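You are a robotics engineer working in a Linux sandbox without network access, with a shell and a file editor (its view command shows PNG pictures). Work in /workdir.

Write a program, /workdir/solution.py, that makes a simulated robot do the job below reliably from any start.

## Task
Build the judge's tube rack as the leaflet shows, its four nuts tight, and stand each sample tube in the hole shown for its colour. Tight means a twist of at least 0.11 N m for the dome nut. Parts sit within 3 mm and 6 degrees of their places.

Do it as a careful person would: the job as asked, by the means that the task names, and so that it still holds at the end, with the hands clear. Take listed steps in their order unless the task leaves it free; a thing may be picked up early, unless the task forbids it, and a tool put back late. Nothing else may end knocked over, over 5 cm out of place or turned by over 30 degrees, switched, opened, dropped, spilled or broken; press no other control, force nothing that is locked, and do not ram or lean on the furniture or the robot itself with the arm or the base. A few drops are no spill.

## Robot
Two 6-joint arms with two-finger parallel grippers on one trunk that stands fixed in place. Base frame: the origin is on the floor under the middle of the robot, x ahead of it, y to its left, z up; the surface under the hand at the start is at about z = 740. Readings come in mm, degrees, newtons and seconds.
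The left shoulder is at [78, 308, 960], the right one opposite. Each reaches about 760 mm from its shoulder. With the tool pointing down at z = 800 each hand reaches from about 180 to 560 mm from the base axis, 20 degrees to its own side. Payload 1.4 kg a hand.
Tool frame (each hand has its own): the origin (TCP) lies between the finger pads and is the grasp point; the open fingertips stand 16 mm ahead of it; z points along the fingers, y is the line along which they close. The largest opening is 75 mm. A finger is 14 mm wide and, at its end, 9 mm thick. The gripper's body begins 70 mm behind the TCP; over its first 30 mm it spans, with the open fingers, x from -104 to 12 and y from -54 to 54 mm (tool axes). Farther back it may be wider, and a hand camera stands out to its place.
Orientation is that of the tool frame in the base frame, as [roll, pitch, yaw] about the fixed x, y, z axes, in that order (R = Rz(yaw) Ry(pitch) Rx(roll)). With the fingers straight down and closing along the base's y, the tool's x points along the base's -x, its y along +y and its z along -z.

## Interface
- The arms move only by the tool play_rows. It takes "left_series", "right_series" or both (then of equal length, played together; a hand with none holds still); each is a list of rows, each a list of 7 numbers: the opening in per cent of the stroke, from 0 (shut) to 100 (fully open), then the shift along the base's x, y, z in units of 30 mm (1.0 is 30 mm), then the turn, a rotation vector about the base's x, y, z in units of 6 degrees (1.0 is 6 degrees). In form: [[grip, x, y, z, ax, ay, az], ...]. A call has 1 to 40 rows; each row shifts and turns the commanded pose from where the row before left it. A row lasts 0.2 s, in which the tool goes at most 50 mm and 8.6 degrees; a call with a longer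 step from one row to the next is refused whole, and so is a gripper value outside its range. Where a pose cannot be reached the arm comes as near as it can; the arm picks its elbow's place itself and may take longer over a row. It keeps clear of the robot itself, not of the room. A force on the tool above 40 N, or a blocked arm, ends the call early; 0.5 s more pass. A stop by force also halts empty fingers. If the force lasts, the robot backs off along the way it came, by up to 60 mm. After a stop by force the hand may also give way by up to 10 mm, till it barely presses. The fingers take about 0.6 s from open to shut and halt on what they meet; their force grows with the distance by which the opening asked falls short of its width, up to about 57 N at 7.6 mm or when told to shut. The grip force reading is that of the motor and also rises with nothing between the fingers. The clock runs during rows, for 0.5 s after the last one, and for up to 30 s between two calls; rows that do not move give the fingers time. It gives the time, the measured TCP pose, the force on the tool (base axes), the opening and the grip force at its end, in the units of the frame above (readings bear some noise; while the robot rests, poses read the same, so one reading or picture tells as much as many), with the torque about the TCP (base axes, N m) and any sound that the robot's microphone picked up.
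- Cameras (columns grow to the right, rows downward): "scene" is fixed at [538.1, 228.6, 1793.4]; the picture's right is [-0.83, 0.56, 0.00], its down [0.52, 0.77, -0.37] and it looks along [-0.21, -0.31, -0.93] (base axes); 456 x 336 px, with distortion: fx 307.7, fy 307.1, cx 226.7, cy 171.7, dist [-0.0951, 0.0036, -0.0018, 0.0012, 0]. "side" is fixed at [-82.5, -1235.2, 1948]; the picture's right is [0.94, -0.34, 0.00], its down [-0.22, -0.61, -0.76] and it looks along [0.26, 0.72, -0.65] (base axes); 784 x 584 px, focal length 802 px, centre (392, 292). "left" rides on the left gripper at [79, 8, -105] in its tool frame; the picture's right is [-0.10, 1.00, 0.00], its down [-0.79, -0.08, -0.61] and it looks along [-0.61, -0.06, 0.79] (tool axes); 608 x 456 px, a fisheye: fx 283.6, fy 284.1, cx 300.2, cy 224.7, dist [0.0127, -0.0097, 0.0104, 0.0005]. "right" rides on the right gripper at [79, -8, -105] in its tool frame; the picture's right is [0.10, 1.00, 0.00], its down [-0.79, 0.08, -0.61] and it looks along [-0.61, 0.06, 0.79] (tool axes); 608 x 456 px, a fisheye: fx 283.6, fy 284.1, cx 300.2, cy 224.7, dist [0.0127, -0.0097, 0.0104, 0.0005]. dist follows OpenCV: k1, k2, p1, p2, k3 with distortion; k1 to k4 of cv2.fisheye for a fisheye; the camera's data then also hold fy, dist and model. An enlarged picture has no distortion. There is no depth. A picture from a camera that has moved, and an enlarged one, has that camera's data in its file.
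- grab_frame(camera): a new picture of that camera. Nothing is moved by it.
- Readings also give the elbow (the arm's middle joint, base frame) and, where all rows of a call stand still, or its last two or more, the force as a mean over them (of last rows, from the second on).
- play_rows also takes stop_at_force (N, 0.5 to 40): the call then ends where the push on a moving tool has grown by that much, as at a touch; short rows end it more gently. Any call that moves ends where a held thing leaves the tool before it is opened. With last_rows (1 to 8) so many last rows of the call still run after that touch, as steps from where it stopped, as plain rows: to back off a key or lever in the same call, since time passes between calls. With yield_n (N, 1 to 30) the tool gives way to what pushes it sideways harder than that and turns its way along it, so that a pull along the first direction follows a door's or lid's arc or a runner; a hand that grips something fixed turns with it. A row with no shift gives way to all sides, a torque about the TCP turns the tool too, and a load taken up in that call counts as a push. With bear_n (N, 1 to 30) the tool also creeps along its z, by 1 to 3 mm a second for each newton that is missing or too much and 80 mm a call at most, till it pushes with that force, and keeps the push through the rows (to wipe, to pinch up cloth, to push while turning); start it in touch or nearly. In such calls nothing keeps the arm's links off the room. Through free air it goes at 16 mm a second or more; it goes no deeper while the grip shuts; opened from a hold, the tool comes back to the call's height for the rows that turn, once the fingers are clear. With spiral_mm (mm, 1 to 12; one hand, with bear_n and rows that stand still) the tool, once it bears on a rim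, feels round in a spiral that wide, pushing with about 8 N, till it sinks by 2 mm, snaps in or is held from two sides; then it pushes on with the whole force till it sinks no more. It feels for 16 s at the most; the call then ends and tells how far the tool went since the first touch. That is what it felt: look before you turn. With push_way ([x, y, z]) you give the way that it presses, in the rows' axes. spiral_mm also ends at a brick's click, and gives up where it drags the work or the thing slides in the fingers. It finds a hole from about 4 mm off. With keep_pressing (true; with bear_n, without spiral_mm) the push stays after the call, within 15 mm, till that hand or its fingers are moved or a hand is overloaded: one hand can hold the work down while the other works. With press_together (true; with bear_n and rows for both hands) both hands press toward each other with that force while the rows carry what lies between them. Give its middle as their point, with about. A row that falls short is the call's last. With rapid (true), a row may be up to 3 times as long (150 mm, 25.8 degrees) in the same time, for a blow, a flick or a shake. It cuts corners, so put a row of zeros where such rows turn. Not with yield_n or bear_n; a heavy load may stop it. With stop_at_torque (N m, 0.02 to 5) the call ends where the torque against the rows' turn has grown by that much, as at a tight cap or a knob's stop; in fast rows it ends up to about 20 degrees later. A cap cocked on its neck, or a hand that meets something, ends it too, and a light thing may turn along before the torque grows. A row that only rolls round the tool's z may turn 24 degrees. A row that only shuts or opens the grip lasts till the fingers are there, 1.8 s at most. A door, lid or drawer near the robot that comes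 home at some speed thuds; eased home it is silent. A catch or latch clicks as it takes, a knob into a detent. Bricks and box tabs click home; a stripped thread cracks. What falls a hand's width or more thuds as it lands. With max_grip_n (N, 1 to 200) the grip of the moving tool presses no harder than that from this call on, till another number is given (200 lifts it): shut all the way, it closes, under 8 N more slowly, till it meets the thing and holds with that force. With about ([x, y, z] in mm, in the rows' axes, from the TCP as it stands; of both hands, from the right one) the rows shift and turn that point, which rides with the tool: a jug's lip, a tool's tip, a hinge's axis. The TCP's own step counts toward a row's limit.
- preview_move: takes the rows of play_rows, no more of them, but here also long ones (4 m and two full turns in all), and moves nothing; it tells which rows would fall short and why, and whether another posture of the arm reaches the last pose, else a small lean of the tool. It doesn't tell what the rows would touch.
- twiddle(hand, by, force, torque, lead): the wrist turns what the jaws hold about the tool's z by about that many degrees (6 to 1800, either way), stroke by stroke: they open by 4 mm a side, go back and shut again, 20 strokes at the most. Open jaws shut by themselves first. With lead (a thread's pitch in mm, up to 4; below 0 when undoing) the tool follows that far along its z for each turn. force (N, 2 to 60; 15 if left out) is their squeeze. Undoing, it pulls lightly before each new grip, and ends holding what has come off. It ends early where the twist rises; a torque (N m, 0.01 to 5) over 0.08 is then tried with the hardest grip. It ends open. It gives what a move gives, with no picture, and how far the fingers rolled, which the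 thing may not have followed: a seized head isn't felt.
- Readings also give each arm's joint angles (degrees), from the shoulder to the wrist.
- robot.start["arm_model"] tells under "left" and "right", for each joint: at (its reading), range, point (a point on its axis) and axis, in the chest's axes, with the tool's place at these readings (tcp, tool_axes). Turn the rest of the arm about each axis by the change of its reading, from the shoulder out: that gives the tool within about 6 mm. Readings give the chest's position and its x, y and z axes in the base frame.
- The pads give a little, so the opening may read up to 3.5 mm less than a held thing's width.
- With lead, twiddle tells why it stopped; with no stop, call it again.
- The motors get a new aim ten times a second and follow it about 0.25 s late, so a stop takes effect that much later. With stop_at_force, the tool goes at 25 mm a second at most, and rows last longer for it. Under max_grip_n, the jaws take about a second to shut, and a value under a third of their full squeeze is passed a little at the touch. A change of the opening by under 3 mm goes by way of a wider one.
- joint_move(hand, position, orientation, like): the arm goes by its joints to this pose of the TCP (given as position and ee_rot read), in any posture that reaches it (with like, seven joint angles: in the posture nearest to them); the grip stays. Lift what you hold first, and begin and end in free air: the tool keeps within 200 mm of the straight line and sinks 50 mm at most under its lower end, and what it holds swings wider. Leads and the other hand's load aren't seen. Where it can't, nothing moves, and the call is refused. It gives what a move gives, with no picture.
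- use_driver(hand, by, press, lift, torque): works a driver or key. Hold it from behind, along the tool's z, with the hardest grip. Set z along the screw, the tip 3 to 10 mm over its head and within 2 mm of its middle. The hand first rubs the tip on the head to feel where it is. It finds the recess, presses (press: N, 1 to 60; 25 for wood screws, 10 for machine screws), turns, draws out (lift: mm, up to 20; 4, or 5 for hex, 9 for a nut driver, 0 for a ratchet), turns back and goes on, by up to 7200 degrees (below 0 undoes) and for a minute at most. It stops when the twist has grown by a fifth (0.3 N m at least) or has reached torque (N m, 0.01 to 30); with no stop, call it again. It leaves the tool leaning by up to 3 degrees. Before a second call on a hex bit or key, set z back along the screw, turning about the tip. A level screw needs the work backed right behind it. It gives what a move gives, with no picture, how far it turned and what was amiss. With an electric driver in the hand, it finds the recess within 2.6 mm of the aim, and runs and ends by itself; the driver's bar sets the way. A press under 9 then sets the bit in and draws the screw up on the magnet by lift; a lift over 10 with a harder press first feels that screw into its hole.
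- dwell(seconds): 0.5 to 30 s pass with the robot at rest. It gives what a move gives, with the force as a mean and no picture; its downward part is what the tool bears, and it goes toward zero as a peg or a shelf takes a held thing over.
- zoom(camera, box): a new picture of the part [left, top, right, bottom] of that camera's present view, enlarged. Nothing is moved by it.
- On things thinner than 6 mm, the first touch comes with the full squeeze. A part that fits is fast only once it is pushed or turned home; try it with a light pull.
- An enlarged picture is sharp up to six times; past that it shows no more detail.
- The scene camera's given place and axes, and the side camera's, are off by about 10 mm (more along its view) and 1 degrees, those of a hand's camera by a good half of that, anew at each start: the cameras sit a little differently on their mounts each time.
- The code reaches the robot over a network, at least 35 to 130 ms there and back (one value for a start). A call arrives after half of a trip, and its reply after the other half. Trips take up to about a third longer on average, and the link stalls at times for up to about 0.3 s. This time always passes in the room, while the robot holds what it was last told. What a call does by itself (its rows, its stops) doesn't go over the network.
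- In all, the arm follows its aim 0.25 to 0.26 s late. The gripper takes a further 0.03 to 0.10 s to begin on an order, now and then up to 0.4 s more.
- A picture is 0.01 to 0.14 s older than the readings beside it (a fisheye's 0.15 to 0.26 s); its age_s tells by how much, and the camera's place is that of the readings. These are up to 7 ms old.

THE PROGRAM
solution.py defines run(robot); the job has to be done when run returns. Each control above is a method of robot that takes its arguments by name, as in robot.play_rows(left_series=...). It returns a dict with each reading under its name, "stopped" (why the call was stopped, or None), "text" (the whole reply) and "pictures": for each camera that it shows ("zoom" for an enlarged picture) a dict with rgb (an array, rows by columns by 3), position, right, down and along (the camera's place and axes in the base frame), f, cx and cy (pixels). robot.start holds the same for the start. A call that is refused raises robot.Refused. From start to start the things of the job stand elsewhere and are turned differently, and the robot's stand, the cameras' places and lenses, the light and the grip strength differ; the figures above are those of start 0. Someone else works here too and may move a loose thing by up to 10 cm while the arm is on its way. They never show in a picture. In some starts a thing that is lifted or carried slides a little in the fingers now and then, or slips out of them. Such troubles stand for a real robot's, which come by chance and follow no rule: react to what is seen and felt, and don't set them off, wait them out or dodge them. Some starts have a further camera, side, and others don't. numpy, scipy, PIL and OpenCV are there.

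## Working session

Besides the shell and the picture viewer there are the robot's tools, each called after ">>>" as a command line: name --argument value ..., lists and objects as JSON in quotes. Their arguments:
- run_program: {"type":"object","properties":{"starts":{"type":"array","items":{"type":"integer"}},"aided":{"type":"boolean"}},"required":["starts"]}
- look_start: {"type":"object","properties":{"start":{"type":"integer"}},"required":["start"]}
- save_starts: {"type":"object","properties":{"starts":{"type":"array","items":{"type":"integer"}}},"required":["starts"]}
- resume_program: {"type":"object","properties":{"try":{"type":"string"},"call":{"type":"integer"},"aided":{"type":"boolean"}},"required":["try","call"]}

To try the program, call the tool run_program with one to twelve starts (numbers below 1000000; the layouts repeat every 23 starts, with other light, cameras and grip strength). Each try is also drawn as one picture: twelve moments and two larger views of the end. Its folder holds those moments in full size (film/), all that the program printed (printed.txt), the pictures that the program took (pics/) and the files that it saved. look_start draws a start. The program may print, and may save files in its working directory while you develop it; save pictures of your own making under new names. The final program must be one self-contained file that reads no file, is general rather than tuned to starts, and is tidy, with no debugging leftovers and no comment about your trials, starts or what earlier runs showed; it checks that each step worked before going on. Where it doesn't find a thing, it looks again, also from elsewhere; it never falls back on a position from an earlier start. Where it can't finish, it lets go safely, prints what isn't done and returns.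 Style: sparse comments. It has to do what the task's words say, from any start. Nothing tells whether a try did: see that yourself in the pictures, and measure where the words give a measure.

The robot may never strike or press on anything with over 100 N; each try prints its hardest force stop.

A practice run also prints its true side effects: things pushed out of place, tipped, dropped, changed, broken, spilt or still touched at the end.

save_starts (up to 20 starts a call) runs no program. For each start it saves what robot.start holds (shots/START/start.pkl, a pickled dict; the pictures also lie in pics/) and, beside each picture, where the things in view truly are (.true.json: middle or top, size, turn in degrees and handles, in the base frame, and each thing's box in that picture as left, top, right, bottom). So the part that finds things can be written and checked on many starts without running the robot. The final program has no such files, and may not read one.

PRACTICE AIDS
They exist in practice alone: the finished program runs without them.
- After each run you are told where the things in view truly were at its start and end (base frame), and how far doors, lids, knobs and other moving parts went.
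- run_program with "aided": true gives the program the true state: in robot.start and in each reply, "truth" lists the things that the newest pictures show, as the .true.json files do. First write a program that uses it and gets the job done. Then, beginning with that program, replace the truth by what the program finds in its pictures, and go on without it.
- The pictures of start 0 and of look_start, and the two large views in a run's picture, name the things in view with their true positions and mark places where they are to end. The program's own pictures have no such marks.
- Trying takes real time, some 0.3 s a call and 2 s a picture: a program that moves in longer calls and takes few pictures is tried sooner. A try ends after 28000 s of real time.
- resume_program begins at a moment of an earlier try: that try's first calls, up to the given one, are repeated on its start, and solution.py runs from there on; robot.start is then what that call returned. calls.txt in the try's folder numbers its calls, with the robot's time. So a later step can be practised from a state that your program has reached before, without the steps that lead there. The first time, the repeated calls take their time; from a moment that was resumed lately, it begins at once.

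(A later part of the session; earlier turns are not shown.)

```bash
cd /workdir && cat src/a_geom.py src/b_vision.py src/c_hand.py
```

```text
"""Builds the tube rack and stands the sample tubes in it as the leaflet shows.

Lengths are in mm, angles in radians, poses are 4x4 matrices in the base frame.
"""
import contextlib
import copy
import itertools

import cv2
import numpy as np
from numpy.linalg import inv, norm
from scipy.spatial.transform import Rotation

DEG = np.pi / 180
EX, EY, EZ = np.eye(3)
TABLE = 740.0
MAP_X, MAP_Y = (160, 904), (-620, 682)
SIZES = {"short": (14, 6), "long": (38, 6), "nut": (19, 7.5), "tube": (112, 8.3)}
COUNTS = {"base": 1, "plate": 2, "short": 4, "long": 4, "nut": 4, "tube": 6}


# ---------------------------------------------------------------- geometry

def turn(vector):
    return cv2.Rodrigues(np.array(vector, float))[0]


def turn_vector(R):
    return Rotation.from_matrix(R[:3, :3]).as_rotvec()


def frame(p=(0, 0, 0), R=None):
    M = np.eye(4)
    M[:3, 3] = p
    if R is not None:
        M[:3, :3] = R
    return M


def flat(p, yaw=0.0):
    return frame(p, turn(EZ * yaw))


def step(x):
    return frame(x[:3], turn(x[3:]))


def unstep(M):
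    return np.r_[M[:3, 3], turn_vector(M)]


def apply(M, P):
    return np.asarray(P, float) @ M[:3, :3].T + M[:3, 3]


def shifted(M, d):
    return frame(M[:3, 3] + d, M[:3, :3])


def yaw_of(M):
    return np.arctan2(M[1, 0], M[0, 0])


def wrap(a, period=2 * np.pi):
    return (a + period / 2) % period - period / 2


def unit(v):
    return v / np.maximum(norm(v, axis=-1, keepdims=True), 1e-9)


def cross(a, b):
    a, b = np.asarray(a), np.asarray(b)
    return a[..., [1, 2, 0]] * b[..., [2, 0, 1]] - a[..., [2, 0, 1]] * b[..., [1, 2, 0]]


def adjoint(M):
    A = np.zeros((6, 6))
    A[:3, :3] = A[3:, 3:] = M[:3, :3]
    A[:3, 3:] = cross(M[:3, 3], M[:3, :3].T).T
    return A


def facing(heading, lean=0.0, roll=0.0):
    """Tool axes for fingers that point down and lean toward a heading, away from their camera."""
    return turn(EZ * heading) @ turn(EY * (np.pi - lean)) @ turn(EZ * roll)


def grid(*axes):
    return np.stack(np.meshgrid(*axes, indexing="ij"), -1).reshape(-1, len(axes))


# ---------------------------------------------------------------- kinematics

LINKS = np.array([(0, 0, 0), (20, 0, 0), (0, 0, 264), (-60, 0, 245), (0, 0, 74), (0, 0, 35)], float)
AXES = (2, 1, 1, 1, 0, 2)
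TCP = np.array([44, 0, 131.3])
LOWER = np.array([-140, -88, 2, -88, -88, -118]) * DEG
UPPER = np.array([140, 118, 175, 88, 88, 118]) * DEG
STRAIGHT = np.arctan2(60, 245)
LINK_WEIGHTS = np.array([0, 1.4, 1.0, 0.45, 0.4, 0.7]) * 9.81e-3
LINK_CENTRES = np.array([(0, 0, 0), (0, 0, 132), (-50, 0, 125), (-10, 0, 55), (0, 0, 10), (10, 0, 45)], float)


def chain(root, q, flaws=None):
    """The frames of the six joints and of the tool."""
    M, frames = frame(root), []
    for j in range(6):
        M = M @ (frame(LINKS[j]) if flaws is None else flaws[j]) @ frame(R=turn(np.eye(3)[AXES[j]] * q[j]))
        frames.append(M)
    return frames + [M @ frame(TCP)]


def joints_for(root, M):
    """Joint angles of the ideal arm, elbow up, and by how much the pose is out of its reach."""
    R = M[:3, :3]
    wrist = M[:3, 3] - R @ (TCP + LINKS[5]) - root
    swing = np.arctan2(wrist[1], wrist[0])
    A = turn(-EZ * swing) @ R
    pitch = np.arctan2(A[0, 2], A[2, 2]) % (2 * np.pi)
    out, up = np.hypot(*wrist[:2]) - 20 - 74 * np.sin(pitch), wrist[2] - 74 * np.cos(pitch)
    upper, fore, span = 264, norm(LINKS[3]), np.hypot(out, up)
    bend = np.arccos(np.clip((span ** 2 - upper ** 2 - fore ** 2) / (2 * upper * fore), -1, 1))
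    lift = np.arctan2(out, up) - np.arctan2(fore * np.sin(bend), upper + fore * np.cos(bend))
    q = [swing, lift, bend + STRAIGHT, pitch - lift - bend - STRAIGHT,
         -np.arcsin(np.clip(A[1, 2], -1, 1)), np.arctan2(A[1, 0], A[1, 1])]
    return np.array(q), span - upper - fore


def gravity_torques(frames):
    centres = np.array([apply(F, c) for F, c in zip(frames, LINK_CENTRES)])
    return np.array([cross(LINK_WEIGHTS[j:] @ (centres[j:] - frames[j][:3, 3]), -EZ) @ frames[j][:3, AXES[j]]
                     for j in range(6)])


class ArmModel:
    """Where tool and camera truly are for given joint readings.

    The parameters are a small displacement of each joint and of the camera, and for each joint
    its sag, two terms of uneven gearing and its play.
    """

    def __init__(self, root, mount):
        self.root, self.nominal_mount = root, mount
        flaws = np.tile([0.4, 0.4, 0.4, 0.1 * DEG, 0.1 * DEG, 0.1 * DEG], (6, 1))
        flaws[0, :5] = 3, 3, 3, 0.5 * DEG, 0.5 * DEG
        flaws[range(6), 3 + np.array(AXES)] = np.array([1, 1.5, 1.5, 2.5, 2.5, 3]) * DEG
        bends = np.array([[0, 0.1, 0.15, 0.4, 0.6, 0.6], [0.2] * 6, [0.2] * 6, [0.05] * 6]) * DEG
        self.spread = np.r_[flaws.ravel(), 3, 3, 6.5, [0.37 * DEG] * 3, bends.ravel()]
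        self.usual = np.r_[np.zeros(60), [-0.07 * DEG] * 6]
        self.set(np.zeros(66))

    def set(self, scaled):
        self.scaled = scaled
        x = self.usual + scaled * self.spread
        self.flaws = [frame(LINKS[j]) @ step(x[6 * j:6 * j + 6]) for j in range(6)]
        self.offsets = x[:36].reshape(6, 6)[range(6), 3 + np.array(AXES)]
        self.mount = self.nominal_mount @ step(x[36:42])
        self.bends = x[42:].reshape(4, 6)

    def causes(self, q, slack):
        return np.array([gravity_torques(chain(self.root, q)), np.sin(2 * q), np.cos(2 * q), slack])

    def frames(self, q, causes):
        return chain(self.root, q + np.sum(self.bends * causes, 0), self.flaws)

    def tool(self, q, slack):
        return self.frames(q, self.causes(q, slack))[6]

    def camera(self, q, causes):
        """The camera's pose, and its motion in its own axes for each scaled parameter."""
        frames = self.frames(q, causes)
        pose = frames[6] @ self.mount
        back = inv(pose)
        before = [frame(self.root)] + frames[:5]
        blocks = [adjoint(back @ F @ flaw) for F, flaw in zip(before, self.flaws)]
        about = np.array([A[:, 3 + axis] for A, axis in zip(blocks, AXES)]).T
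        return pose, np.hstack(blocks + [np.eye(6)] + [about * c for c in causes]) * self.spread

    def guess(self, M):
        q, short = joints_for(self.root, M)
        return q - self.offsets, short

    def solve(self, M, slack, q=None):
        """The joint readings that bring the tool to a pose, or None."""
        q = self.guess(M)[0] if q is None else q.copy()
        q[2] = max(q[2], STRAIGHT + 8 * DEG)
        causes = self.causes(q, slack)
        weights = np.array([1, 1, 1, 200, 200, 200])
        for attempt in range(10):
            frames = self.frames(q, causes)
            back = inv(frames[6])
            error = unstep(back @ M) * weights
            if norm(error) < 0.05:
                return q
            J = np.array([adjoint(back @ F)[:, 3 + axis] * weights for F, axis in zip(frames, AXES)]).T
            q = q + np.clip(np.linalg.solve(J.T @ J + 4 * np.eye(6), J.T @ error), -0.3, 0.3)
            if attempt < 2:
                causes = self.causes(q, slack)
        return None


def joint_room(q):
    """The least angle left to a joint's end or to the straightened elbow."""
    return min((q - LOWER).min(), (UPPER - q).min(), q[2] - STRAIGHT - 3 * DEG)


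# ---------------------------------------------------------------- pictures

def sample(image, uv):
    points = uv.reshape(-1, uv.shape[-2], 2).astype(np.float32)
    values = [cv2.remap(image, points[i:i + 30000], None, cv2.INTER_LINEAR, borderMode=cv2.BORDER_REPLICATE)
              for i in range(0, len(points), 30000)]
    return np.concatenate(values).reshape(uv.shape[:-1] + image.shape[2:])


def camera_pose(data):
    U, _, V = np.linalg.svd(np.c_[data["right"], data["down"], data["along"]])
    return frame(data["position"], U @ V)


class Picture:
    def __init__(self, data):
        self.rgb = data["rgb"]
        self.size = np.array(self.rgb.shape[1::-1])
        self.focal = np.array([data["f"], data.get("fy", data["f"])])
        self.centre = np.array([data["cx"], data["cy"]])
        self.lens = np.r_[data["dist"][::-1], 1] if data.get("model") == "fisheye" else None
        self.pose = camera_pose(data)
        self.cache = {}
        self.free = np.zeros(self.rgb.shape[:2], np.uint8)
        self.free[3:-3, 3:-3] = 1
        if self.lens is not None:
            self.free &= cv2.circle(np.zeros_like(self.free), np.int32(self.centre), 300, 1, -1)

    @property
    def grey(self):
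        if "grey" not in self.cache:
            self.cache["grey"] = self.rgb.mean(2, dtype=np.float32)
        return self.cache["grey"]

    def pixels(self, P):
        """Pixels of points given in the camera's axes."""
        if self.lens is None:
            return P[..., :2] / np.maximum(P[..., 2:], 1) * self.focal + self.centre
        r = np.maximum(np.hypot(P[..., 0], P[..., 1]), 1e-9)
        angle = np.arctan2(r, P[..., 2])
        return P[..., :2] * (angle * np.polyval(self.lens, angle ** 2) / r)[..., None] * self.focal + self.centre

    def project(self, P):
        return self.pixels(apply(inv(self.pose), P))

    def rays(self, uv):
        x = (np.asarray(uv, float) - self.centre) / self.focal
        if self.lens is None:
            local = unit(np.concatenate([x, np.ones_like(x[..., :1])], -1))
        else:
            r = angle = np.maximum(norm(x, axis=-1, keepdims=True), 1e-9)
            for _ in range(5):
                angle = r / np.polyval(self.lens, angle ** 2)
            local = np.concatenate([x * np.sin(angle) / r, np.cos(angle)], -1)
        return local @ self.pose[:3, :3].T

    def at_height(self, uv, z):
        rays = self.rays(uv)
        return self.pose[:3, 3] + rays * (z - self.pose[2, 3]) / np.minimum(rays[..., 2:], -1e-3)

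    def shows(self, uv):
        u = np.clip(np.round(uv), 0, self.size - 1).astype(int)
        return self.free[u[..., 1], u[..., 0]] > 0

    def scale(self, point):
        """Pixels to the millimetre at a point."""
        d = point - self.pose[:3, 3]
        return self.focal[0] / (norm(d) if self.lens is not None else max(d @ self.pose[:3, 2], 1))

    def hide(self, points):
        uv = np.clip(self.project(points), -5000, 5000)
        cv2.fillConvexPoly(self.free, cv2.convexHull(np.int32(np.round(uv))), 0)

    def in_colour(self):
        """The same picture, dark where it is colourful."""
        twin = copy.copy(self)
        red, green, blue = cv2.split(self.rgb)
        twin.cache = {"grey": 255 - np.float32(cv2.max(cv2.max(red, green), blue) - cv2.min(cv2.min(red, green), blue))}
        return twin

    def slopes(self, blur):
        """Directions of the brightness gradient, shortened where it is weak."""
        if self.cache.get("blur") != blur:
            soft = cv2.GaussianBlur(self.grey, (0, 0), blur)
            across, down = [cv2.Sobel(soft, cv2.CV_32F, i, 1 - i, scale=blur * 2.5 / 8) for i in (1, 0)]
            length = np.sqrt(across ** 2 + down ** 2 + 16)
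            self.cache.update(blur=blur, slopes=np.int16(1000 * cv2.merge([across / length, down / length])))
        return self.cache["slopes"]


# ---------------------------------------------------------------- outlines
# An outline gives, for the camera's place in the thing's axes, one row for each point of a visible
# edge: the point, the edge's direction, the way outward, and +1 / -1 / 0 for brighter / darker /
# either on that side.

def edge(points, along, outward, sign=0):
    points = np.asarray(points, float).reshape(-1, 3)
    rows = np.empty((len(points), 10))
    rows[:, :3], rows[:, 3:6], rows[:, 6:9], rows[:, 9] = points, along, outward, sign
    return rows


def line_edge(a, b, outward, sign=0, spacing=3.0):
    a, b = np.array(a, float), np.array(b, float)
    n = max(2, round(norm(b - a) / spacing))
    return edge(a + np.outer((np.arange(n) + 0.5) / n, b - a), unit(b - a), outward, sign)


def circle_edge(centre, radius, count, sign=0):
    a = (np.arange(count) + 0.5) * 2 * np.pi / count
    out = np.c_[np.cos(a), np.sin(a), 0 * a]
    return edge(centre + out * abs(radius), cross(EZ, out), out * np.sign(radius), sign)


def faces_camera(rows, camera):
    return np.sum((camera - rows[:, :3]) * rows[:, 6:9], 1) > 0


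def rectangle_edge(x, y, z, sign, spacing=3.0):
    return np.vstack([line_edge((s * x, 1 - y, z), (s * x, y - 1, z), s * EX, sign, spacing) for s in (1, -1)]
                     + [line_edge((1 - x, s * y, z), (x - 1, s * y, z), s * EY, sign, spacing) for s in (1, -1)])


def slab_outline(rows, camera, thickness):
    rows = rows.copy()
    rows[faces_camera(rows, camera), 2] -= thickness
    return rows


def side_edges(camera, centre, radius, low, high, sign=0, spacing=1.5):
    """The two sides of an upright cylinder."""
    d = (camera - centre) * (1, 1, 0)
    if norm(d) < 1.5 * radius:
        return np.zeros((0, 10))
    spread = np.arccos(radius / norm(d))
    outs = [turn(EZ * s * spread) @ unit(d) for s in (1, -1)]
    return np.vstack([line_edge(centre + radius * out + EZ * low, centre + radius * out + EZ * high, out, sign, spacing)
                      for out in outs])


def ball_edge(camera, centre, radius, count):
    view = unit(camera - centre)
    across = unit(cross(view, EZ + 1e-3 * EX))
    rows = circle_edge(np.zeros(3), radius, count)
    rows[:, :9] = (rows[:, :9].reshape(-1, 3) @ [across, cross(view, across), view]).reshape(-1, 9)
    rows[:, :3] += centre
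    return rows


RODS = grid((-63.0, 63.0), (-19.0, 19.0), (0.0,))
HOLES = grid((-32.0, 0.0, 32.0), (-14.5, 14.5), (0.0,))
PEGS = grid((-50.0, 0.0), (-75.0, -25.0, 25.0, 75.0), (0.0,))
BOARD_TOP, BASE_TOP, PLATE_TOP, ROD_TIP = TABLE + 8, TABLE + 11, TABLE + 18, 68.0
SLAB = rectangle_edge(74, 29, 0, 1)
PLATE = np.vstack([SLAB] + [circle_edge(c, -9, 16, 1) for c in HOLES] + [circle_edge(c, -3.25, 8, 1) for c in RODS])
FINGER = np.array([(8.47, 15.64, -35.65), (7.72, 6.88, -12.58), (6.69, 2.73, 16.08), (5.68, 0.22, 16.47),
                   (-6.44, -0.19, 14.01), (-36.08, 1.0, -21.25)])


def board_outline(camera):
    return rectangle_edge(75, 100, 0, 1, 5)


def cap_outline(camera):
    rows = [side_edges(camera, np.zeros(3), 8.5, 99, 111, 1)]
    for z, end_shows in ((98, camera[2] < 98), (112, camera[2] > 112)):
        rim = circle_edge(EZ * z, 8.5, 28, 1)
        rows.append(rim[faces_camera(rim, camera) != end_shows])
    return np.vstack(rows)


def plate_outline(camera):
    return slab_outline(PLATE, camera, 4)


def label_outline(camera):
    rows = line_edge((-29, -29, -2), (29, -29, -2), EY, -1, 2)
    if camera[1] > -29:
        rows[:, 2] = 0
    return rows


def base_outline(camera):
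    rim = slab_outline(SLAB, camera, 8)
    rim = rim[(rim[:, 1] > -28) | (abs(rim[:, 0]) > 42)]
    rods = [side_edges(camera, c, 2.45, 2, ROD_TIP - 2, 0, 6) for c in RODS]
    return np.vstack([rim, label_outline(camera)] + rods)


def spacer_outline(camera, length):
    rows = [side_edges(camera, np.zeros(3), 6, 1, length - 1, 0, length / 9)]
    for z, end_shows in ((0, camera[2] < -10), (length, camera[2] > length + 10)):
        rim = circle_edge(EZ * z, 5.6 if end_shows else 6, 24)
        rows += [rim, circle_edge(EZ * z, -3.8, 14)] if end_shows else [rim[faces_camera(rim, camera)]]
    return np.vstack(rows)


def nut_outline(camera):
    corners = np.array([turn(EZ * a * DEG)[:, 0] for a in range(0, 360, 60)]) * 8.6
    outs = unit(corners + np.roll(corners, -1, 0))
    shows, rows = outs @ camera > 7.5, []
    for i, (a, b) in enumerate(zip(corners, np.roll(corners, -1, 0))):
        rows += [line_edge(a + EZ * z, b + EZ * z, outs[i], 0, 1.8)
                 for z, end_shows in ((0, camera[2] < 0), (10.2, camera[2] > 10.2)) if end_shows or shows[i]]
        if shows[i] or shows[i - 1]:
            rows.append(line_edge(a + EZ, a + EZ * 9.2, unit(a), 0, 2.5))
    rows, centre = np.vstack(rows), EZ * 11.6
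    rays, to_dome = unit(camera - rows[:, :3]), centre - rows[:, :3]
    rows = rows[(np.sum(to_dome * rays, 1) < 0) | (norm(cross(to_dome, rays), axis=1) > 6.9)]
    dome = ball_edge(camera, centre, 6.9, 30)
    return np.vstack([rows, dome[dome[:, 2] > 10.7]])


def finger_outline(opening):
    rows = []
    for s in (1, -1):
        corners = (FINGER + (0, opening / 2, 0)) * (1, s, 1)
        for a, b, outward, spacing in zip(corners, corners[1:], (EY * s, EY * s, EZ, -EY * s, -EY * s), (3, 3, 1.3, 3, 4)):
            rows.append(line_edge(a + 0.1 * (b - a), b + 0.1 * (a - b), outward, 1, spacing))
    return np.vstack(rows)


def moved_outline(outline, M):
    def moved(camera):
        rows = outline(apply(inv(M), camera)).copy()
        rows[:, :9] = (rows[:, :9].reshape(-1, 3) @ M[:3, :3].T).reshape(-1, 9)
        rows[:, :3] += M[:3, 3]
        return rows
    return moved


OUTLINES = {"board": board_outline, "base": base_outline, "plate": plate_outline, "nut": nut_outline, "tube": cap_outline,
            "slab": lambda camera: slab_outline(SLAB, camera, 5),
            "short": lambda camera: spacer_outline(camera, 14), "long": lambda camera: spacer_outline(camera, 38)}


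# ---------------------------------------------------------------- fitting outlines to a picture

def lay_over(picture, pose, rows):
    """Pixels and outward pixel normals of an outline's points."""
    M = inv(picture.pose) @ pose
    uv, ahead, out = picture.pixels(apply(M, rows[:, :3] + 0.05 * np.array([0 * rows[:, :3], rows[:, 3:6], rows[:, 6:9]])))
    normals = unit((ahead - uv)[:, ::-1] * (1, -1))
    return uv, normals * np.where(np.sum(normals * (out - uv), 1) < 0, -1, 1)[:, None]


def seen_from(picture, pose, outline):
    return outline(apply(inv(pose), picture.pose[:3, 3]))


def agreement(slopes, uv, normals, signs):
    g = sample(slopes, uv) * np.float32(0.001)
    across = np.sum(g * normals, -1)
    along = abs(g[..., 0] * normals[:, 1] - g[..., 1] * normals[:, 0])
    return np.where(signs == 0, abs(across), across * signs) - 0.7 * along


def support(picture, pose, outline, blur=1.0):
    """How well the picture's edges bear an outline out (1 at best), and the share of it that is in view."""
    rows = seen_from(picture, pose, outline)
    uv, normals = lay_over(picture, pose, rows)
    shown = picture.shows(uv)
    if shown.sum() < 8:
        return 0.0, 0.0
    near = uv + normals * np.array([-0.6, 0, 0.6])[:, None, None] * blur
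    return agreement(picture.slopes(blur), near, normals, rows[:, 9]).max(0)[shown].mean(), shown.mean()


def slide(picture, poses, outline, reach, blur):
    """The best of some poses once shifted across the view by up to reach (mm), and its score."""
    best = (-1.0, poses[0])
    for pose in poses:
        rows = seen_from(picture, pose, outline)
        rows = rows[::max(1, len(rows) // 90)]
        uv, normals = lay_over(picture, pose, rows)
        n = int(reach * picture.scale(pose[:3, 3]) / blur / 1.3) + 1
        shifts = grid(*[np.arange(-n, n + 1) * blur * 1.3] * 2)
        moved = uv + shifts[:, None]
        scores = np.mean(agreement(picture.slopes(blur), moved, normals, rows[:, 9]) * picture.shows(moved), 1)
        if scores.max() > best[0]:
            middle = apply(pose, rows[:, :3].mean(0))
            ray = picture.rays(picture.project(middle) + shifts[scores.argmax()])
            best = (scores.max(), shifted(pose, picture.pose[:3, 3] + ray * norm(middle - picture.pose[:3, 3]) - middle))
    return best[1], best[0]


def find_edges(picture, uv, normals, signs, window):
    s = np.arange(-window - 1.5, window + 1.51, 0.5)
    line = uv[:, None] + normals[:, None] * s[:, None]
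    sideways = normals[:, None, ::-1] * (1, -1)
    profile = sum(sample(picture.grey, line + sideways * k) for k in (-1, 0, 1)) / 3
    rise = profile[:, 3:] - profile[:, :-3]
    rise = np.where(signs[:, None] == 0, abs(rise), rise * signs[:, None])
    s = (s[3:] + s[:-3]) / 2
    left, here, right = rise[:, :-2], rise[:, 1:-1], rise[:, 2:]
    peaks = np.where((here >= left) & (here > right), np.sqrt(np.maximum(here, 0)), 0) * np.exp(-(s[1:-1] / window) ** 2)
    pick = (np.arange(len(uv)), peaks.argmax(1))
    left, here, right = left[pick], here[pick], right[pick]
    offset = s[1:-1][pick[1]] + 0.25 * (left - right) / np.minimum(left - 2 * here + right, -1e-6)
    strength = np.where(peaks[pick] > 0, here ** 2 / (here ** 2 + 25), 0)
    return np.where(strength > 0, offset, 0), strength * picture.shows(uv)


def fit(picture, pose, outline, spread, window, expected=None):
    """Draws an outline onto the picture's edges.

    spread tells how far each of the pose's six freedoms (own axes) may stray from the expected pose.
    Returns the pose and what the picture alone tells about these freedoms, as an information matrix.
    """
    expected = pose if expected is None else expected
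    prior = 1 / np.maximum(np.array(spread, float) * (1, 1, 1, DEG, DEG, DEG), 1e-5) ** 2
    least = 1.6 if picture.lens is not None else 2.2
    information = np.zeros((6, 6))
    for window in np.geomspace(max(window, least), least, 5):
        rows = seen_from(picture, pose, outline)
        uv, normals = lay_over(picture, pose, rows)
        offsets, strength = find_edges(picture, uv, normals, rows[:, 9], window)
        P = rows[:, :3]
        nudged = picture.pixels(apply(inv(picture.pose) @ pose, P + 0.05 * np.eye(3)[:, None]))
        gradient = np.sum((nudged - uv) * normals, -1).T / 0.05
        J = np.hstack([gradient, cross(P, gradient)])
        strayed, x = unstep(inv(expected) @ pose), np.zeros(6)
        for width in (window, window / 2, window / 3, window / 3):
            weights = strength / (1 + ((offsets - J @ x) / width) ** 2) ** 2 / (0.45 * window) ** 2
            information = J.T @ (J * weights[:, None])
            x = np.linalg.solve(information + np.diag(prior), J.T @ (weights * offsets) - prior * strayed)
        pose = pose @ step(x)
    return pose, information


def locate(picture, poses, outline, reach, spread, expected=None):
    """Fits an outline from the best of some poses that may be off by up to reach. Returns its support and pose."""
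    blur = max(1.2, round(0.35 * picture.scale(poses[0][:3, 3]), 1), reach * picture.scale(poses[0][:3, 3]) / 30)
    pose = slide(picture, poses, outline, reach, blur)[0]
    pose = fit(picture, pose, outline, spread, 2.5 * blur, expected)[0]
    score, share = support(picture, pose, outline, 1.0 if picture.lens is not None else 1.5)
    return score * min(1, share / 0.25), pose


# ---------------------------------------------------------------- moving one arm

STROKE = 75.0


class Trouble(Exception):
    """A step did not work as planned."""


def between(A, B, t):
    return frame(A[:3, 3] + (B[:3, 3] - A[:3, 3]) * t, turn(turn_vector(B[:3, :3] @ A[:3, :3].T) * t) @ A[:3, :3])


def apart(A, B):
    return norm(A[:3, 3] - B[:3, 3]), norm(turn_vector(A[:3, :3].T @ B[:3, :3]))


def eased(count):
    """Shares of a way, for rows that set off and arrive gently."""
    steps = np.minimum(1, np.minimum(np.arange(1, count + 3) / 2, np.arange(count + 2, 0, -1) / 3))
    return np.cumsum(steps) / steps.sum()


class Hand:
    def __init__(self, robot, name):
        self.robot, self.name = robot, name
        self.side = 1 if name == "left" else -1
        self.root = np.array([60.0, 300 * self.side, 960])
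        mount = frame((79.2, 7.7 * self.side, -104.7), turn(EZ * (90 + 5.6 * self.side) * DEG) @ turn(-EX * 37.75 * DEG))
        self.model = ArmModel(self.root, mount)
        self.slack = np.zeros(6)
        self.grip = STROKE
        self.read(robot.start)
        self.aim = self.reading
        self.lens, self.parked, self.shunned = None, False, []

    def read(self, reply):
        def value(key):
            return np.array(reply[f"{self.name}_{key}"], float)
        self.reply = reply
        self.reading = frame(value("position"), Rotation.from_euler("xyz", value("ee_rot"), degrees=True).as_matrix())
        self.q = joints_for(self.root, self.reading)[0]
        self.opening, self.force = float(value("opening")), value("contact_force")
        self.twist = value("moment")[2]

    @property
    def tool(self):
        return self.model.tool(self.q, self.slack)

    def joints(self, M):
        q = self.model.solve(M, self.slack)
        if q is None or joint_room(q) < 0:
            raise Trouble("a pose is out of reach")
        return q

    def as_read(self, q):
        return chain(self.root, q)[6]

    def rows(self, poses):
        return {self.name + "_series": [
            [float(v) for v in (100 * self.grip / STROKE, *(B[:3, 3] - A[:3, 3]) / 30,
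                                *turn_vector(B[:3, :3] @ A[:3, :3].T) / (6 * DEG))]
            for A, B in zip([self.aim] + poses, poses)]}

    def play(self, poses, still=0, **options):
        """Plays commanded poses, given as they would be read. Returns why the arm stopped, if it did."""
        poses = poses + [poses[-1] if poses else self.aim] * still
        for first in range(0, len(poses), 40):
            batch = poses[first:first + 40]
            self.read(self.robot.play_rows(**self.rows(batch), **options))
            for moved in np.diff([joints_for(self.root, M)[0] for M in [self.aim] + batch], axis=0):
                self.slack = np.clip(self.slack + moved / (0.25 * DEG), -1, 1)
            stopped = self.reply["stopped"] or ("out of reach" if "out of reach" in self.reply["text"] else None)
            self.aim = self.reading if stopped or options.keys() & {"bear_n", "yield_n"} else batch[-1]
            if stopped:
                return stopped
        return None

    def route(self, waypoints, pace):
        """Commanded poses that lead through joint angles."""
        corners = [joints_for(self.root, self.aim)[0]] + list(waypoints)
        poses = []
        for a, b in zip(corners, corners[1:]):
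            trial = [self.as_read(a + (b - a) * t) for t in np.linspace(0, 1, 9)]
            length, angle = 8 * np.max([apart(A, B) for A, B in zip(trial, trial[1:])], 0)
            if length > 0.5 or angle > 0.1 * DEG:
                count = int(max(length / pace, angle / min(8 * DEG, pace * 0.2 * DEG))) + 1
                poses += [self.as_read(a + (b - a) * t) for t in eased(count)]
        return poses

    def can_play(self, poses):
        sparse = poses[::-1][::len(poses) // 40 + 1][::-1]
        return not poses or "short" not in self.robot.preview_move(**self.rows(sparse))["text"]

    def swing(self, waypoints, pace=45.0, still=2):
        return self.play(self.route(waypoints, pace), still)

    def line(self, goal, pace, still, **options):
        length, angle = apart(self.aim, goal)
        count = int(max(length / pace, angle / min(8 * DEG, pace * 0.4 * DEG))) + 1
        shares = eased(count) if length > 6 else np.arange(1, count + 1) / count
        return self.play([between(self.aim, goal, t) for t in shares], still, **options)

    def glide(self, M, pace=25.0, still=1, **options):
        """Moves straight to a true pose."""
        return self.line(self.as_read(self.joints(M)), pace, still, **options)

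    def onward(self, M, pace=10.0, still=1, **options):
        """Moves straight to a true pose, keeping the lead that the command has over the arm."""
        goal = self.as_read(self.joints(M))
        ahead = frame(self.aim[:3, 3] + goal[:3, 3] - self.reading[:3, 3], goal[:3, :3] @ self.reading[:3, :3].T @ self.aim[:3, :3])
        return self.line(ahead, pace, still, **options)

    def feel(self, M, force=10):
        """Moves straight toward a pose till something is in the way. Returns the distance left."""
        left = np.inf
        while self.onward(M, 10, stop_at_force=force):
            before, left = left, apart(self.tool, M)[0]
            if before - left < 1.2:
                return left
        return 0.0

    def trim(self, M, tolerance=0.5, tries=3):
        for _ in range(tries):
            length, angle = apart(self.tool, M)
            if length < tolerance and angle < 0.5 * DEG:
                break
            self.onward(M)

    def fingers(self, opening, force=None, still=2):
        self.grip = float(np.clip(opening, 0, STROKE))
        self.play([], still, **({} if force is None else {"max_grip_n": force}))

    def picture(self, data):
        picture = Picture(data)
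        picture.q, picture.causes = self.q, self.model.causes(self.q, self.slack)
        picture.hand, picture.opening = self, self.opening
        picture.tool = self.tool
        picture.pose = picture.tool @ self.model.mount
        return picture

    def look(self):
        picture = self.picture(self.robot.grab_frame(camera=self.name)["pictures"][self.name])
        self.lens = copy.copy(picture)
        return picture

    def zoom(self, point, radius):
        """An enlarged picture of what lies within a radius of a point."""
        self.lens.pose = self.tool @ self.model.mount
        size = int(np.clip(2 * radius * self.lens.scale(point), 100, 400))
        left, top = np.clip(np.round(self.lens.project(point) - size / 2), 0, self.lens.size - size)
        box = [int(v) for v in (left, top, left + size, top + size)]
        return self.picture(self.robot.zoom(camera=self.name, box=box)["pictures"]["zoom"])
```

```bash
cd /workdir && cat src/d_room.py src/e_calib.py
```

```text
# ---------------------------------------------------------------- room to move

def box_points(low, high, spacing):
    points = grid(*[np.linspace(a, b, int((b - a) / spacing) + 2) for a, b in zip(low, high)])
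    return points[np.any((points == low) | (points == high), 1)]


def finger_points():
    rows = []
    for z in np.r_[16:-20:-2.5, -20:-70:-5]:
        back = np.interp(z, (-58, 14), (-104, -6.5))
        front = np.interp(z, (-70, -36, 16), (12, 8.5, 7))
        thick = np.interp(z, (-62, 16), (29, 6))
        rows.append(box_points((back, 0, z), (front, thick, z), 3.5 if z > -20 else 7))
    return np.unique(np.vstack(rows), axis=0)


FINGER_POINTS = finger_points()
CAMERA_POINTS = apply(frame((90.5, 8, -127), turn(-EY * 37.75 * DEG)),
                      np.vstack([box_points((-11, -9, -11), (11, 9, 11), 5), box_points((-4, -7, 11), (10, 7, 22), 5)]))
BODY_POINTS = np.vstack([box_points((-104, -54, -100), (12, 54, -70), 9), box_points((-80, -38, -170), (-8, 38, -100), 14),
                         box_points((-10, -8, -140), (80, 14, -120), 8), CAMERA_POINTS])
WRIST_POINTS = box_points((-100, -36, -30), (40, 36, 110), 18)
FOREARM_POINTS = box_points((-95, -42, 0), (-20, 42, 280), 22)


def hand_points(opening):
    finger = FINGER_POINTS + (0, opening / 2, 0)
    return np.vstack([finger, finger * (1, -1, 1)])


def arm_points(hand, q, opening, load=None, tool=None):
    """Points on the fingers, and on the rest of hand and forearm with what the hand holds."""
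    frames = hand.model.frames(q, np.zeros((4, 6)))
    tool = frames[6] if tool is None else tool
    rest = [apply(tool, BODY_POINTS * (1, hand.side, 1)), apply(frames[3], WRIST_POINTS), apply(frames[2], FOREARM_POINTS)]
    if load is not None:
        rest.append(apply(tool, load))
    return apply(tool, hand_points(opening)), np.vstack(rest)


class Relief:
    """How high things stand over each spot of the table."""
    CELL, CORNER, SHAPE = 2.0, np.array([-120.0, -800.0]), (800, 600)

    def __init__(self):
        self.z = np.full(self.SHAPE, TABLE, np.float32)
        self.widened = {}
        self.block(grid((-100, 158), (-440, 440)), 900)

    def cells(self, points):
        return (np.asarray(points)[..., :2] - self.CORNER) / self.CELL

    def block(self, points, top):
        cover = np.zeros(self.SHAPE, np.uint8)
        cv2.fillConvexPoly(cover, cv2.convexHull(np.int32(np.round(self.cells(points) * 16))), 1, shift=4)
        np.maximum(self.z, np.float32(top), out=self.z, where=cover > 0)

    def post(self, centre, radius, top):
        self.block(circle_edge(np.r_[centre[:2], 0], radius, 16), top)

    def height(self, points, margin=0):
        if margin not in self.widened:
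            n = 2 * round(margin / self.CELL) + 1
            self.widened[margin] = cv2.dilate(self.z, cv2.getStructuringElement(cv2.MORPH_ELLIPSE, (n, n)))
        i = np.clip(np.round(self.cells(points)), 0, np.array(self.SHAPE[::-1]) - 1).astype(int)
        return self.widened[margin][i[..., 1], i[..., 0]]

    def room(self, points):
        """How far points are from all that stands on the table."""
        if "room" not in self.widened:
            self.widened["room"] = cv2.distanceTransform(np.uint8(self.z <= TABLE), cv2.DIST_L2, 5) * self.CELL
        return self.height(points, "room")

    def headroom(self, points, margin):
        return np.min(points[:, 2] - self.height(points, margin))


MARGINS = (14, 6, 2, 0)


def clearance(hand, q, relief, opening, load=None, tool=None, close=False):
    """The widest of the margins that the arm keeps to all around it, or -1. At close work they count sideways only."""
    fingers, rest = arm_points(hand, q, opening, load, tool)
    if q[2] > 130 * DEG:
        local = apply(inv(chain(hand.root, q)[1]), rest[:len(BODY_POINTS)])
        if np.hypot(local[:, 0], local[:, 1]).min() < 58:
            return -1
    for margin in MARGINS:
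        above = 0.8 * margin * (margin > 6 and not close)
        if relief.headroom(fingers, margin) > above and relief.headroom(rest, margin + 4 * (margin < 6)) > 3 - 2 * close + above:
            return margin
    return -1


def ways(hand, goal, relief, opening, load=None):
    """Yields lists of waypoints that lead clear to the goal's joint angles, the simplest first."""
    start, known = hand.q, {}
    ends = [(hand.as_read(q)[:3, 3], min(2, clearance(hand, q, relief, opening, load))) for q in (start, goal)]

    def free(a, b):
        key = (a.tobytes(), b.tobytes())
        if key not in known:
            count = int(abs(b - a) @ (500, 500, 400, 250, 200, 120) / 22) + 2
            known[key] = all(roomy(a + (b - a) * t) for t in sorted(np.linspace(0, 1, count), key=lambda t: abs(t - 0.5)))
        return known[key]

    def roomy(q):
        tip = hand.as_read(q)[:3, 3]
        needed = min([MARGINS[0]] + [margin for place, margin in ends if norm(tip - place) < 45])
        return joint_room(q) > 0 and clearance(hand, q, relief, opening, load) >= needed

    def lifted(q, angle):
        return q - np.array([0, 1, -0.3, 0, 0, 0]) * angle * DEG

    lifts = sorted(itertools.product((0, 6, 12, 20, 32), repeat=2), key=lambda pair: sum(pair) + max(pair))
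    tucked = np.array([0, -5, 105, 60, 0, 0]) * DEG
    for detour in (0, 1, 2):
        for first, last in lifts:
            a, b = lifted(start, first), lifted(goal, last)
            middle = [[], [(a + b) / 4 + np.r_[(a + b)[0] / 4, tucked[1:] / 2]],
                      [np.r_[a[0], tucked[1:]], np.r_[b[0], tucked[1:]]]][detour]
            path = [start, a] + middle + [b, goal]
            if all(free(p, q) for p, q in zip(path, path[1:])):
                yield path[1:]


def travel(hand, M, relief, load=None, pace=45.0):
    """Takes the hand through free air to a true pose. Returns why the arm stopped, if it did."""
    for path in itertools.islice(ways(hand, hand.joints(M), relief, max(hand.grip, hand.opening), load), 6):
        poses = hand.route(path, pace)
        if hand.can_play(poses):
            stopped = hand.play(poses, 2)
            if load is None and apart(hand.aim, hand.reading)[0] > 6:
                hand.aim = hand.reading
            return stopped
    raise Trouble("there is no clear way")


# ---------------------------------------------------------------- calibration

class Thing:
    def __init__(self, kind, pose):
        self.kind, self.pose = kind, pose
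        self.colour, self.score = None, 1.0
        self.examined = self.tight = False

    @property
    def place(self):
        return self.pose[:3, 3]

    @property
    def lying(self):
        return abs(self.pose[2, 2]) < 0.5

    @property
    def body(self):
        """Points on its surface, in its own axes."""
        if self.kind in SIZES:
            length, radius = SIZES[self.kind]
            return np.vstack([circle_edge(EZ * z, radius, 10)[:, :3] for z in np.linspace(0, length, length // 14 + 2)])
        return box_points((-74, -29, -4 if self.kind == "plate" else -11), (74, 29, 0), 12)

    @property
    def points(self):
        return apply(self.pose, self.body)

    @property
    def middle(self):
        return self.points.mean(0)

    @property
    def outline(self):
        return OUTLINES[self.kind]

    def channel(self, picture):
        return picture.in_colour() if self.kind in ("board", "tube") else picture


def mask_hand(picture):
    """Marks the parts of a picture that the hand itself covers."""
    for s in (1, -1):
        finger = (FINGER_POINTS[::5] + (0, picture.opening / 2 - 1.5, 0)) * (1, s, 1)
        picture.hide(apply(picture.tool, finger))
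    picture.hide(apply(picture.tool, box_points((-104, -54, -100), (16, 54, -62), 20)))
    return picture


def replace_camera(picture):
    """Puts a picture where the arm's present model says that it was taken."""
    picture.tool = picture.hand.model.frames(picture.q, picture.causes)[6]
    picture.pose = picture.tool @ picture.hand.model.mount


def level(z):
    return frame(EZ * z)


def overhead(picture, plane, cell):
    """A picture laid onto a plane as a map (rows along x, columns along y), and where it shows that plane."""
    coarse = apply(plane, grid(np.arange(*MAP_X, 6) + 3, np.arange(*MAP_Y, 6) + 3, (0,))).reshape(np.ptp(MAP_X) // 6, -1, 3)
    uv = np.dstack([picture.project(coarse), norm(coarse - picture.pose[:3, 3], axis=2)]).astype(np.float32)
    uv = cv2.resize(uv, None, fx=6 / cell, fy=6 / cell)
    shown = cv2.remap(picture.free, uv[..., :2], None, cv2.INTER_NEAREST) & (uv[..., 2] < 560)
    return cv2.remap(picture.rgb, uv[..., :2], None, cv2.INTER_LINEAR), shown > 0


def on_map(cells, cell):
    return (np.asarray(cells) + 0.5) * cell + (MAP_X[0], MAP_Y[0])


def table_colour(picture):
    view, shown = overhead(picture, level(TABLE), 6)
    return np.median(view[shown], 0)


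def rectangles(mask, cell, z):
    """Yields the pose (x along the longer side), length and width of each patch of a map."""
    mask = cv2.morphologyEx(cv2.morphologyEx(np.uint8(mask), cv2.MORPH_CLOSE, np.ones((3, 3))), cv2.MORPH_OPEN, np.ones((3, 3)))
    for contour in cv2.findContours(mask, cv2.RETR_EXTERNAL, cv2.CHAIN_APPROX_SIMPLE)[0]:
        middle, sides, angle = cv2.minAreaRect(np.float32(on_map(contour[..., ::-1], cell)))
        if cv2.contourArea(contour) * cell ** 2 > 0.7 * sides[0] * sides[1]:
            yield flat((*middle, z), (angle + 90 * (sides[1] > sides[0])) * DEG), max(sides), min(sides)


def cork_coloured(view):
    red, green, blue = np.moveaxis(view.astype(np.float32), 2, 0)
    return (red > 1.3 * blue) & (red > green) & (green > 115)


def rough_landmarks(picture):
    """Yields what looks like the cork board or like a black slab of the rack, in a picture whose place is rough."""
    view, shown = overhead(picture, level(BASE_TOP), 3)
    view = view * 150.0 / table_colour(picture)
    for pose, length, width in rectangles(shown & cork_coloured(view), 3, BOARD_TOP):
        if 160 < length < 270 and 110 < width < 210:
            yield Thing("board", flat(pose[:3, 3], wrap(yaw_of(pose), 90 * DEG)))
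    for pose, length, width in rectangles(shown & (view.mean(2) < 80), 3, PLATE_TOP - 2):
        if 115 < length < 200 and 42 < width < 100:
            yield Thing("slab", pose)


class Calibration:
    """Fits both arms' models, and the places of the base and the plates, to pictures of them."""

    def __init__(self, hands):
        self.hands, self.marks, self.sightings = hands, [], []

    def add(self, picture, mark, pose, information, slack=1.0):
        """Notes a landmark, or with None the hand's own fingers, as fitted to a picture."""
        seen = inv(picture.pose) @ pose
        shake = np.diag(np.repeat([0.35, 0.07 * DEG] if mark else [0.1, 0.03 * DEG], 3)) @ adjoint(inv(seen)).T
        doubt = 2 * inv(information + np.diag([1e-4] * 3 + [1.0] * 3)) + shake.T @ shake
        self.sightings.append((picture, mark, seen, np.linalg.cholesky(inv(doubt)).T / slack))

    def solve(self, rounds):
        size = 132 + 3 * len(self.marks)
        for _ in range(rounds):
            scaled = np.concatenate([hand.model.scaled for hand in self.hands])
            H = np.diag(np.r_[np.ones(132), np.tile([1e-4, 1e-4, 1.0], len(self.marks))])
            g = np.r_[scaled, np.zeros(size - 132)]
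            cameras = {}
            for picture, mark, seen, weights in self.sightings:
                model = picture.hand.model
                J, first = np.zeros((6, size)), 66 * self.hands.index(picture.hand)
                if mark is None:
                    expected, motion = inv(model.mount), np.eye(66)[36:42] * model.spread
                else:
                    if picture not in cameras:
                        cameras[picture] = model.camera(picture.q, picture.causes)
                    camera, motion = cameras[picture]
                    expected, column = inv(camera) @ mark.pose, 132 + 3 * self.marks.index(mark)
                    J[:, column:column + 3] = np.eye(6)[:, [0, 1, 5]]
                J[:, first:first + 66] = -adjoint(inv(expected)) @ motion
                J, r = weights @ J, weights @ unstep(inv(seen) @ expected)
                trust = 1 / max(1, norm(r) / 4)
                H += trust * J.T @ J
                g += trust * J.T @ r
            x = -np.linalg.solve(H, g)
            for i, hand in enumerate(self.hands):
                hand.model.set(hand.model.scaled + x[66 * i:66 * i + 66])
            for mark, (dx, dy, spin) in zip(self.marks, x[132:].reshape(-1, 3)):
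                mark.pose = mark.pose @ flat((dx, dy, 0), spin)

    def find_fingers(self, pictures):
        """Finds the open fingers in pictures whose background differs."""
        picture = copy.copy(pictures[0])
        picture.cache = {"grey": np.float32(np.percentile([p.rgb[..., 1] for p in pictures], 75, axis=0))}
        picture.free, picture.pose = np.ones_like(picture.free), picture.hand.model.mount
        rows = finger_outline(np.mean([p.opening for p in pictures]))
        trials = [frame(picture.pose[:3, 2] * depth) for depth in range(-15, 16, 5)]
        pose, _ = slide(picture, trials, lambda camera: rows, 18, 1.5)
        self.add(picture, None, *fit(picture, pose, lambda camera: rows, (8, 8, 10, 0.5, 0.5, 0.5), 5))

    def rough_fit(self, picture):
        """Adds what one picture shows, to landmarks that are known or new."""
        replace_camera(picture)
        eye = picture.pose[:3, 3]
        for rough in rough_landmarks(picture):
            view = rough.channel(picture)
            trials = [shifted(rough.pose @ flat((0, 0, 0), a * DEG), (rough.place - eye) * k)
                      for a in (-5, 0, 5) for k in (-0.14, -0.07, 0, 0.07, 0.14)]
            pose = slide(view, trials, rough.outline, 12, 2)[0]
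            for window in (12, 5):
                pose, information = fit(view, pose, rough.outline, (30, 30, 30, 5, 5, 6), window)
            score, share = support(view, pose, rough.outline)
            upright = frame(eye, turn(cross(pose[:3, 2], EZ))) @ frame(-eye) @ pose
            if score < 0.7 or share < 0.8 or pose[2, 2] < np.cos(11 * DEG) or abs(upright[2, 3] - rough.place[2]) > 30:
                continue
            rough.pose = flat((*upright[:2, 3], rough.place[2]), yaw_of(upright))
            mark = next((m for m in self.marks if m.kind == rough.kind
                         and norm(m.place - rough.place) < (44 if m.kind == "slab" else 120)), rough)
            if mark is rough:
                self.marks.append(mark)
            half = flat((0, 0, 0), np.pi * (mark.pose[:3, 0] @ pose[:3, 0] < 0))
            self.add(picture, mark, pose @ half, adjoint(half).T @ information @ adjoint(half), 3 if mark.kind == "slab" else 1.5)
        self.solve(2)
        picture.cache.clear()

    def begin(self, pictures):
        for hand in self.hands:
            self.find_fingers([p for p in pictures if p.hand is hand])
        self.solve(3)
        for picture in pictures:
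            replace_camera(picture)
            mask_hand(picture)
        for picture in sorted(pictures, key=lambda p: p.pose[2, 2]):
            self.rough_fit(picture)
        self.settle(pictures)

    def settle(self, pictures):
        self.solve(4)
        for picture in pictures:
            replace_camera(picture)
            picture.cache.clear()

    def refine(self, pictures, marks, reach):
        """Fits anew to all that the pictures show of these landmarks, which are off by up to reach."""
        self.marks, self.sightings = list(marks), [s for s in self.sightings if s[1] is None]
        for picture in pictures:
            channels = {}
            for mark in marks:
                rows = seen_from(picture, mark.pose, mark.outline)
                if norm(mark.place - picture.pose[:3, 3]) > 500 or \
                        picture.shows(picture.project(apply(mark.pose, rows[:, :3]))).mean() < (0.5 if mark.kind == "board" else 0.8):
                    continue
                view = channels.setdefault(mark.kind, None) or mark.channel(picture)
                channels[mark.kind] = view
                pose = slide(view, [mark.pose], mark.outline, reach, 1.2)[0]
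                pose, information = fit(view, pose, mark.outline, (reach, reach, reach, 1.5, 1.5, 2), 3)
                if support(view, pose, mark.outline)[0] > 0.5:
                    self.add(picture, mark, pose, information)
            picture.cache.clear()
        self.settle(pictures)
```

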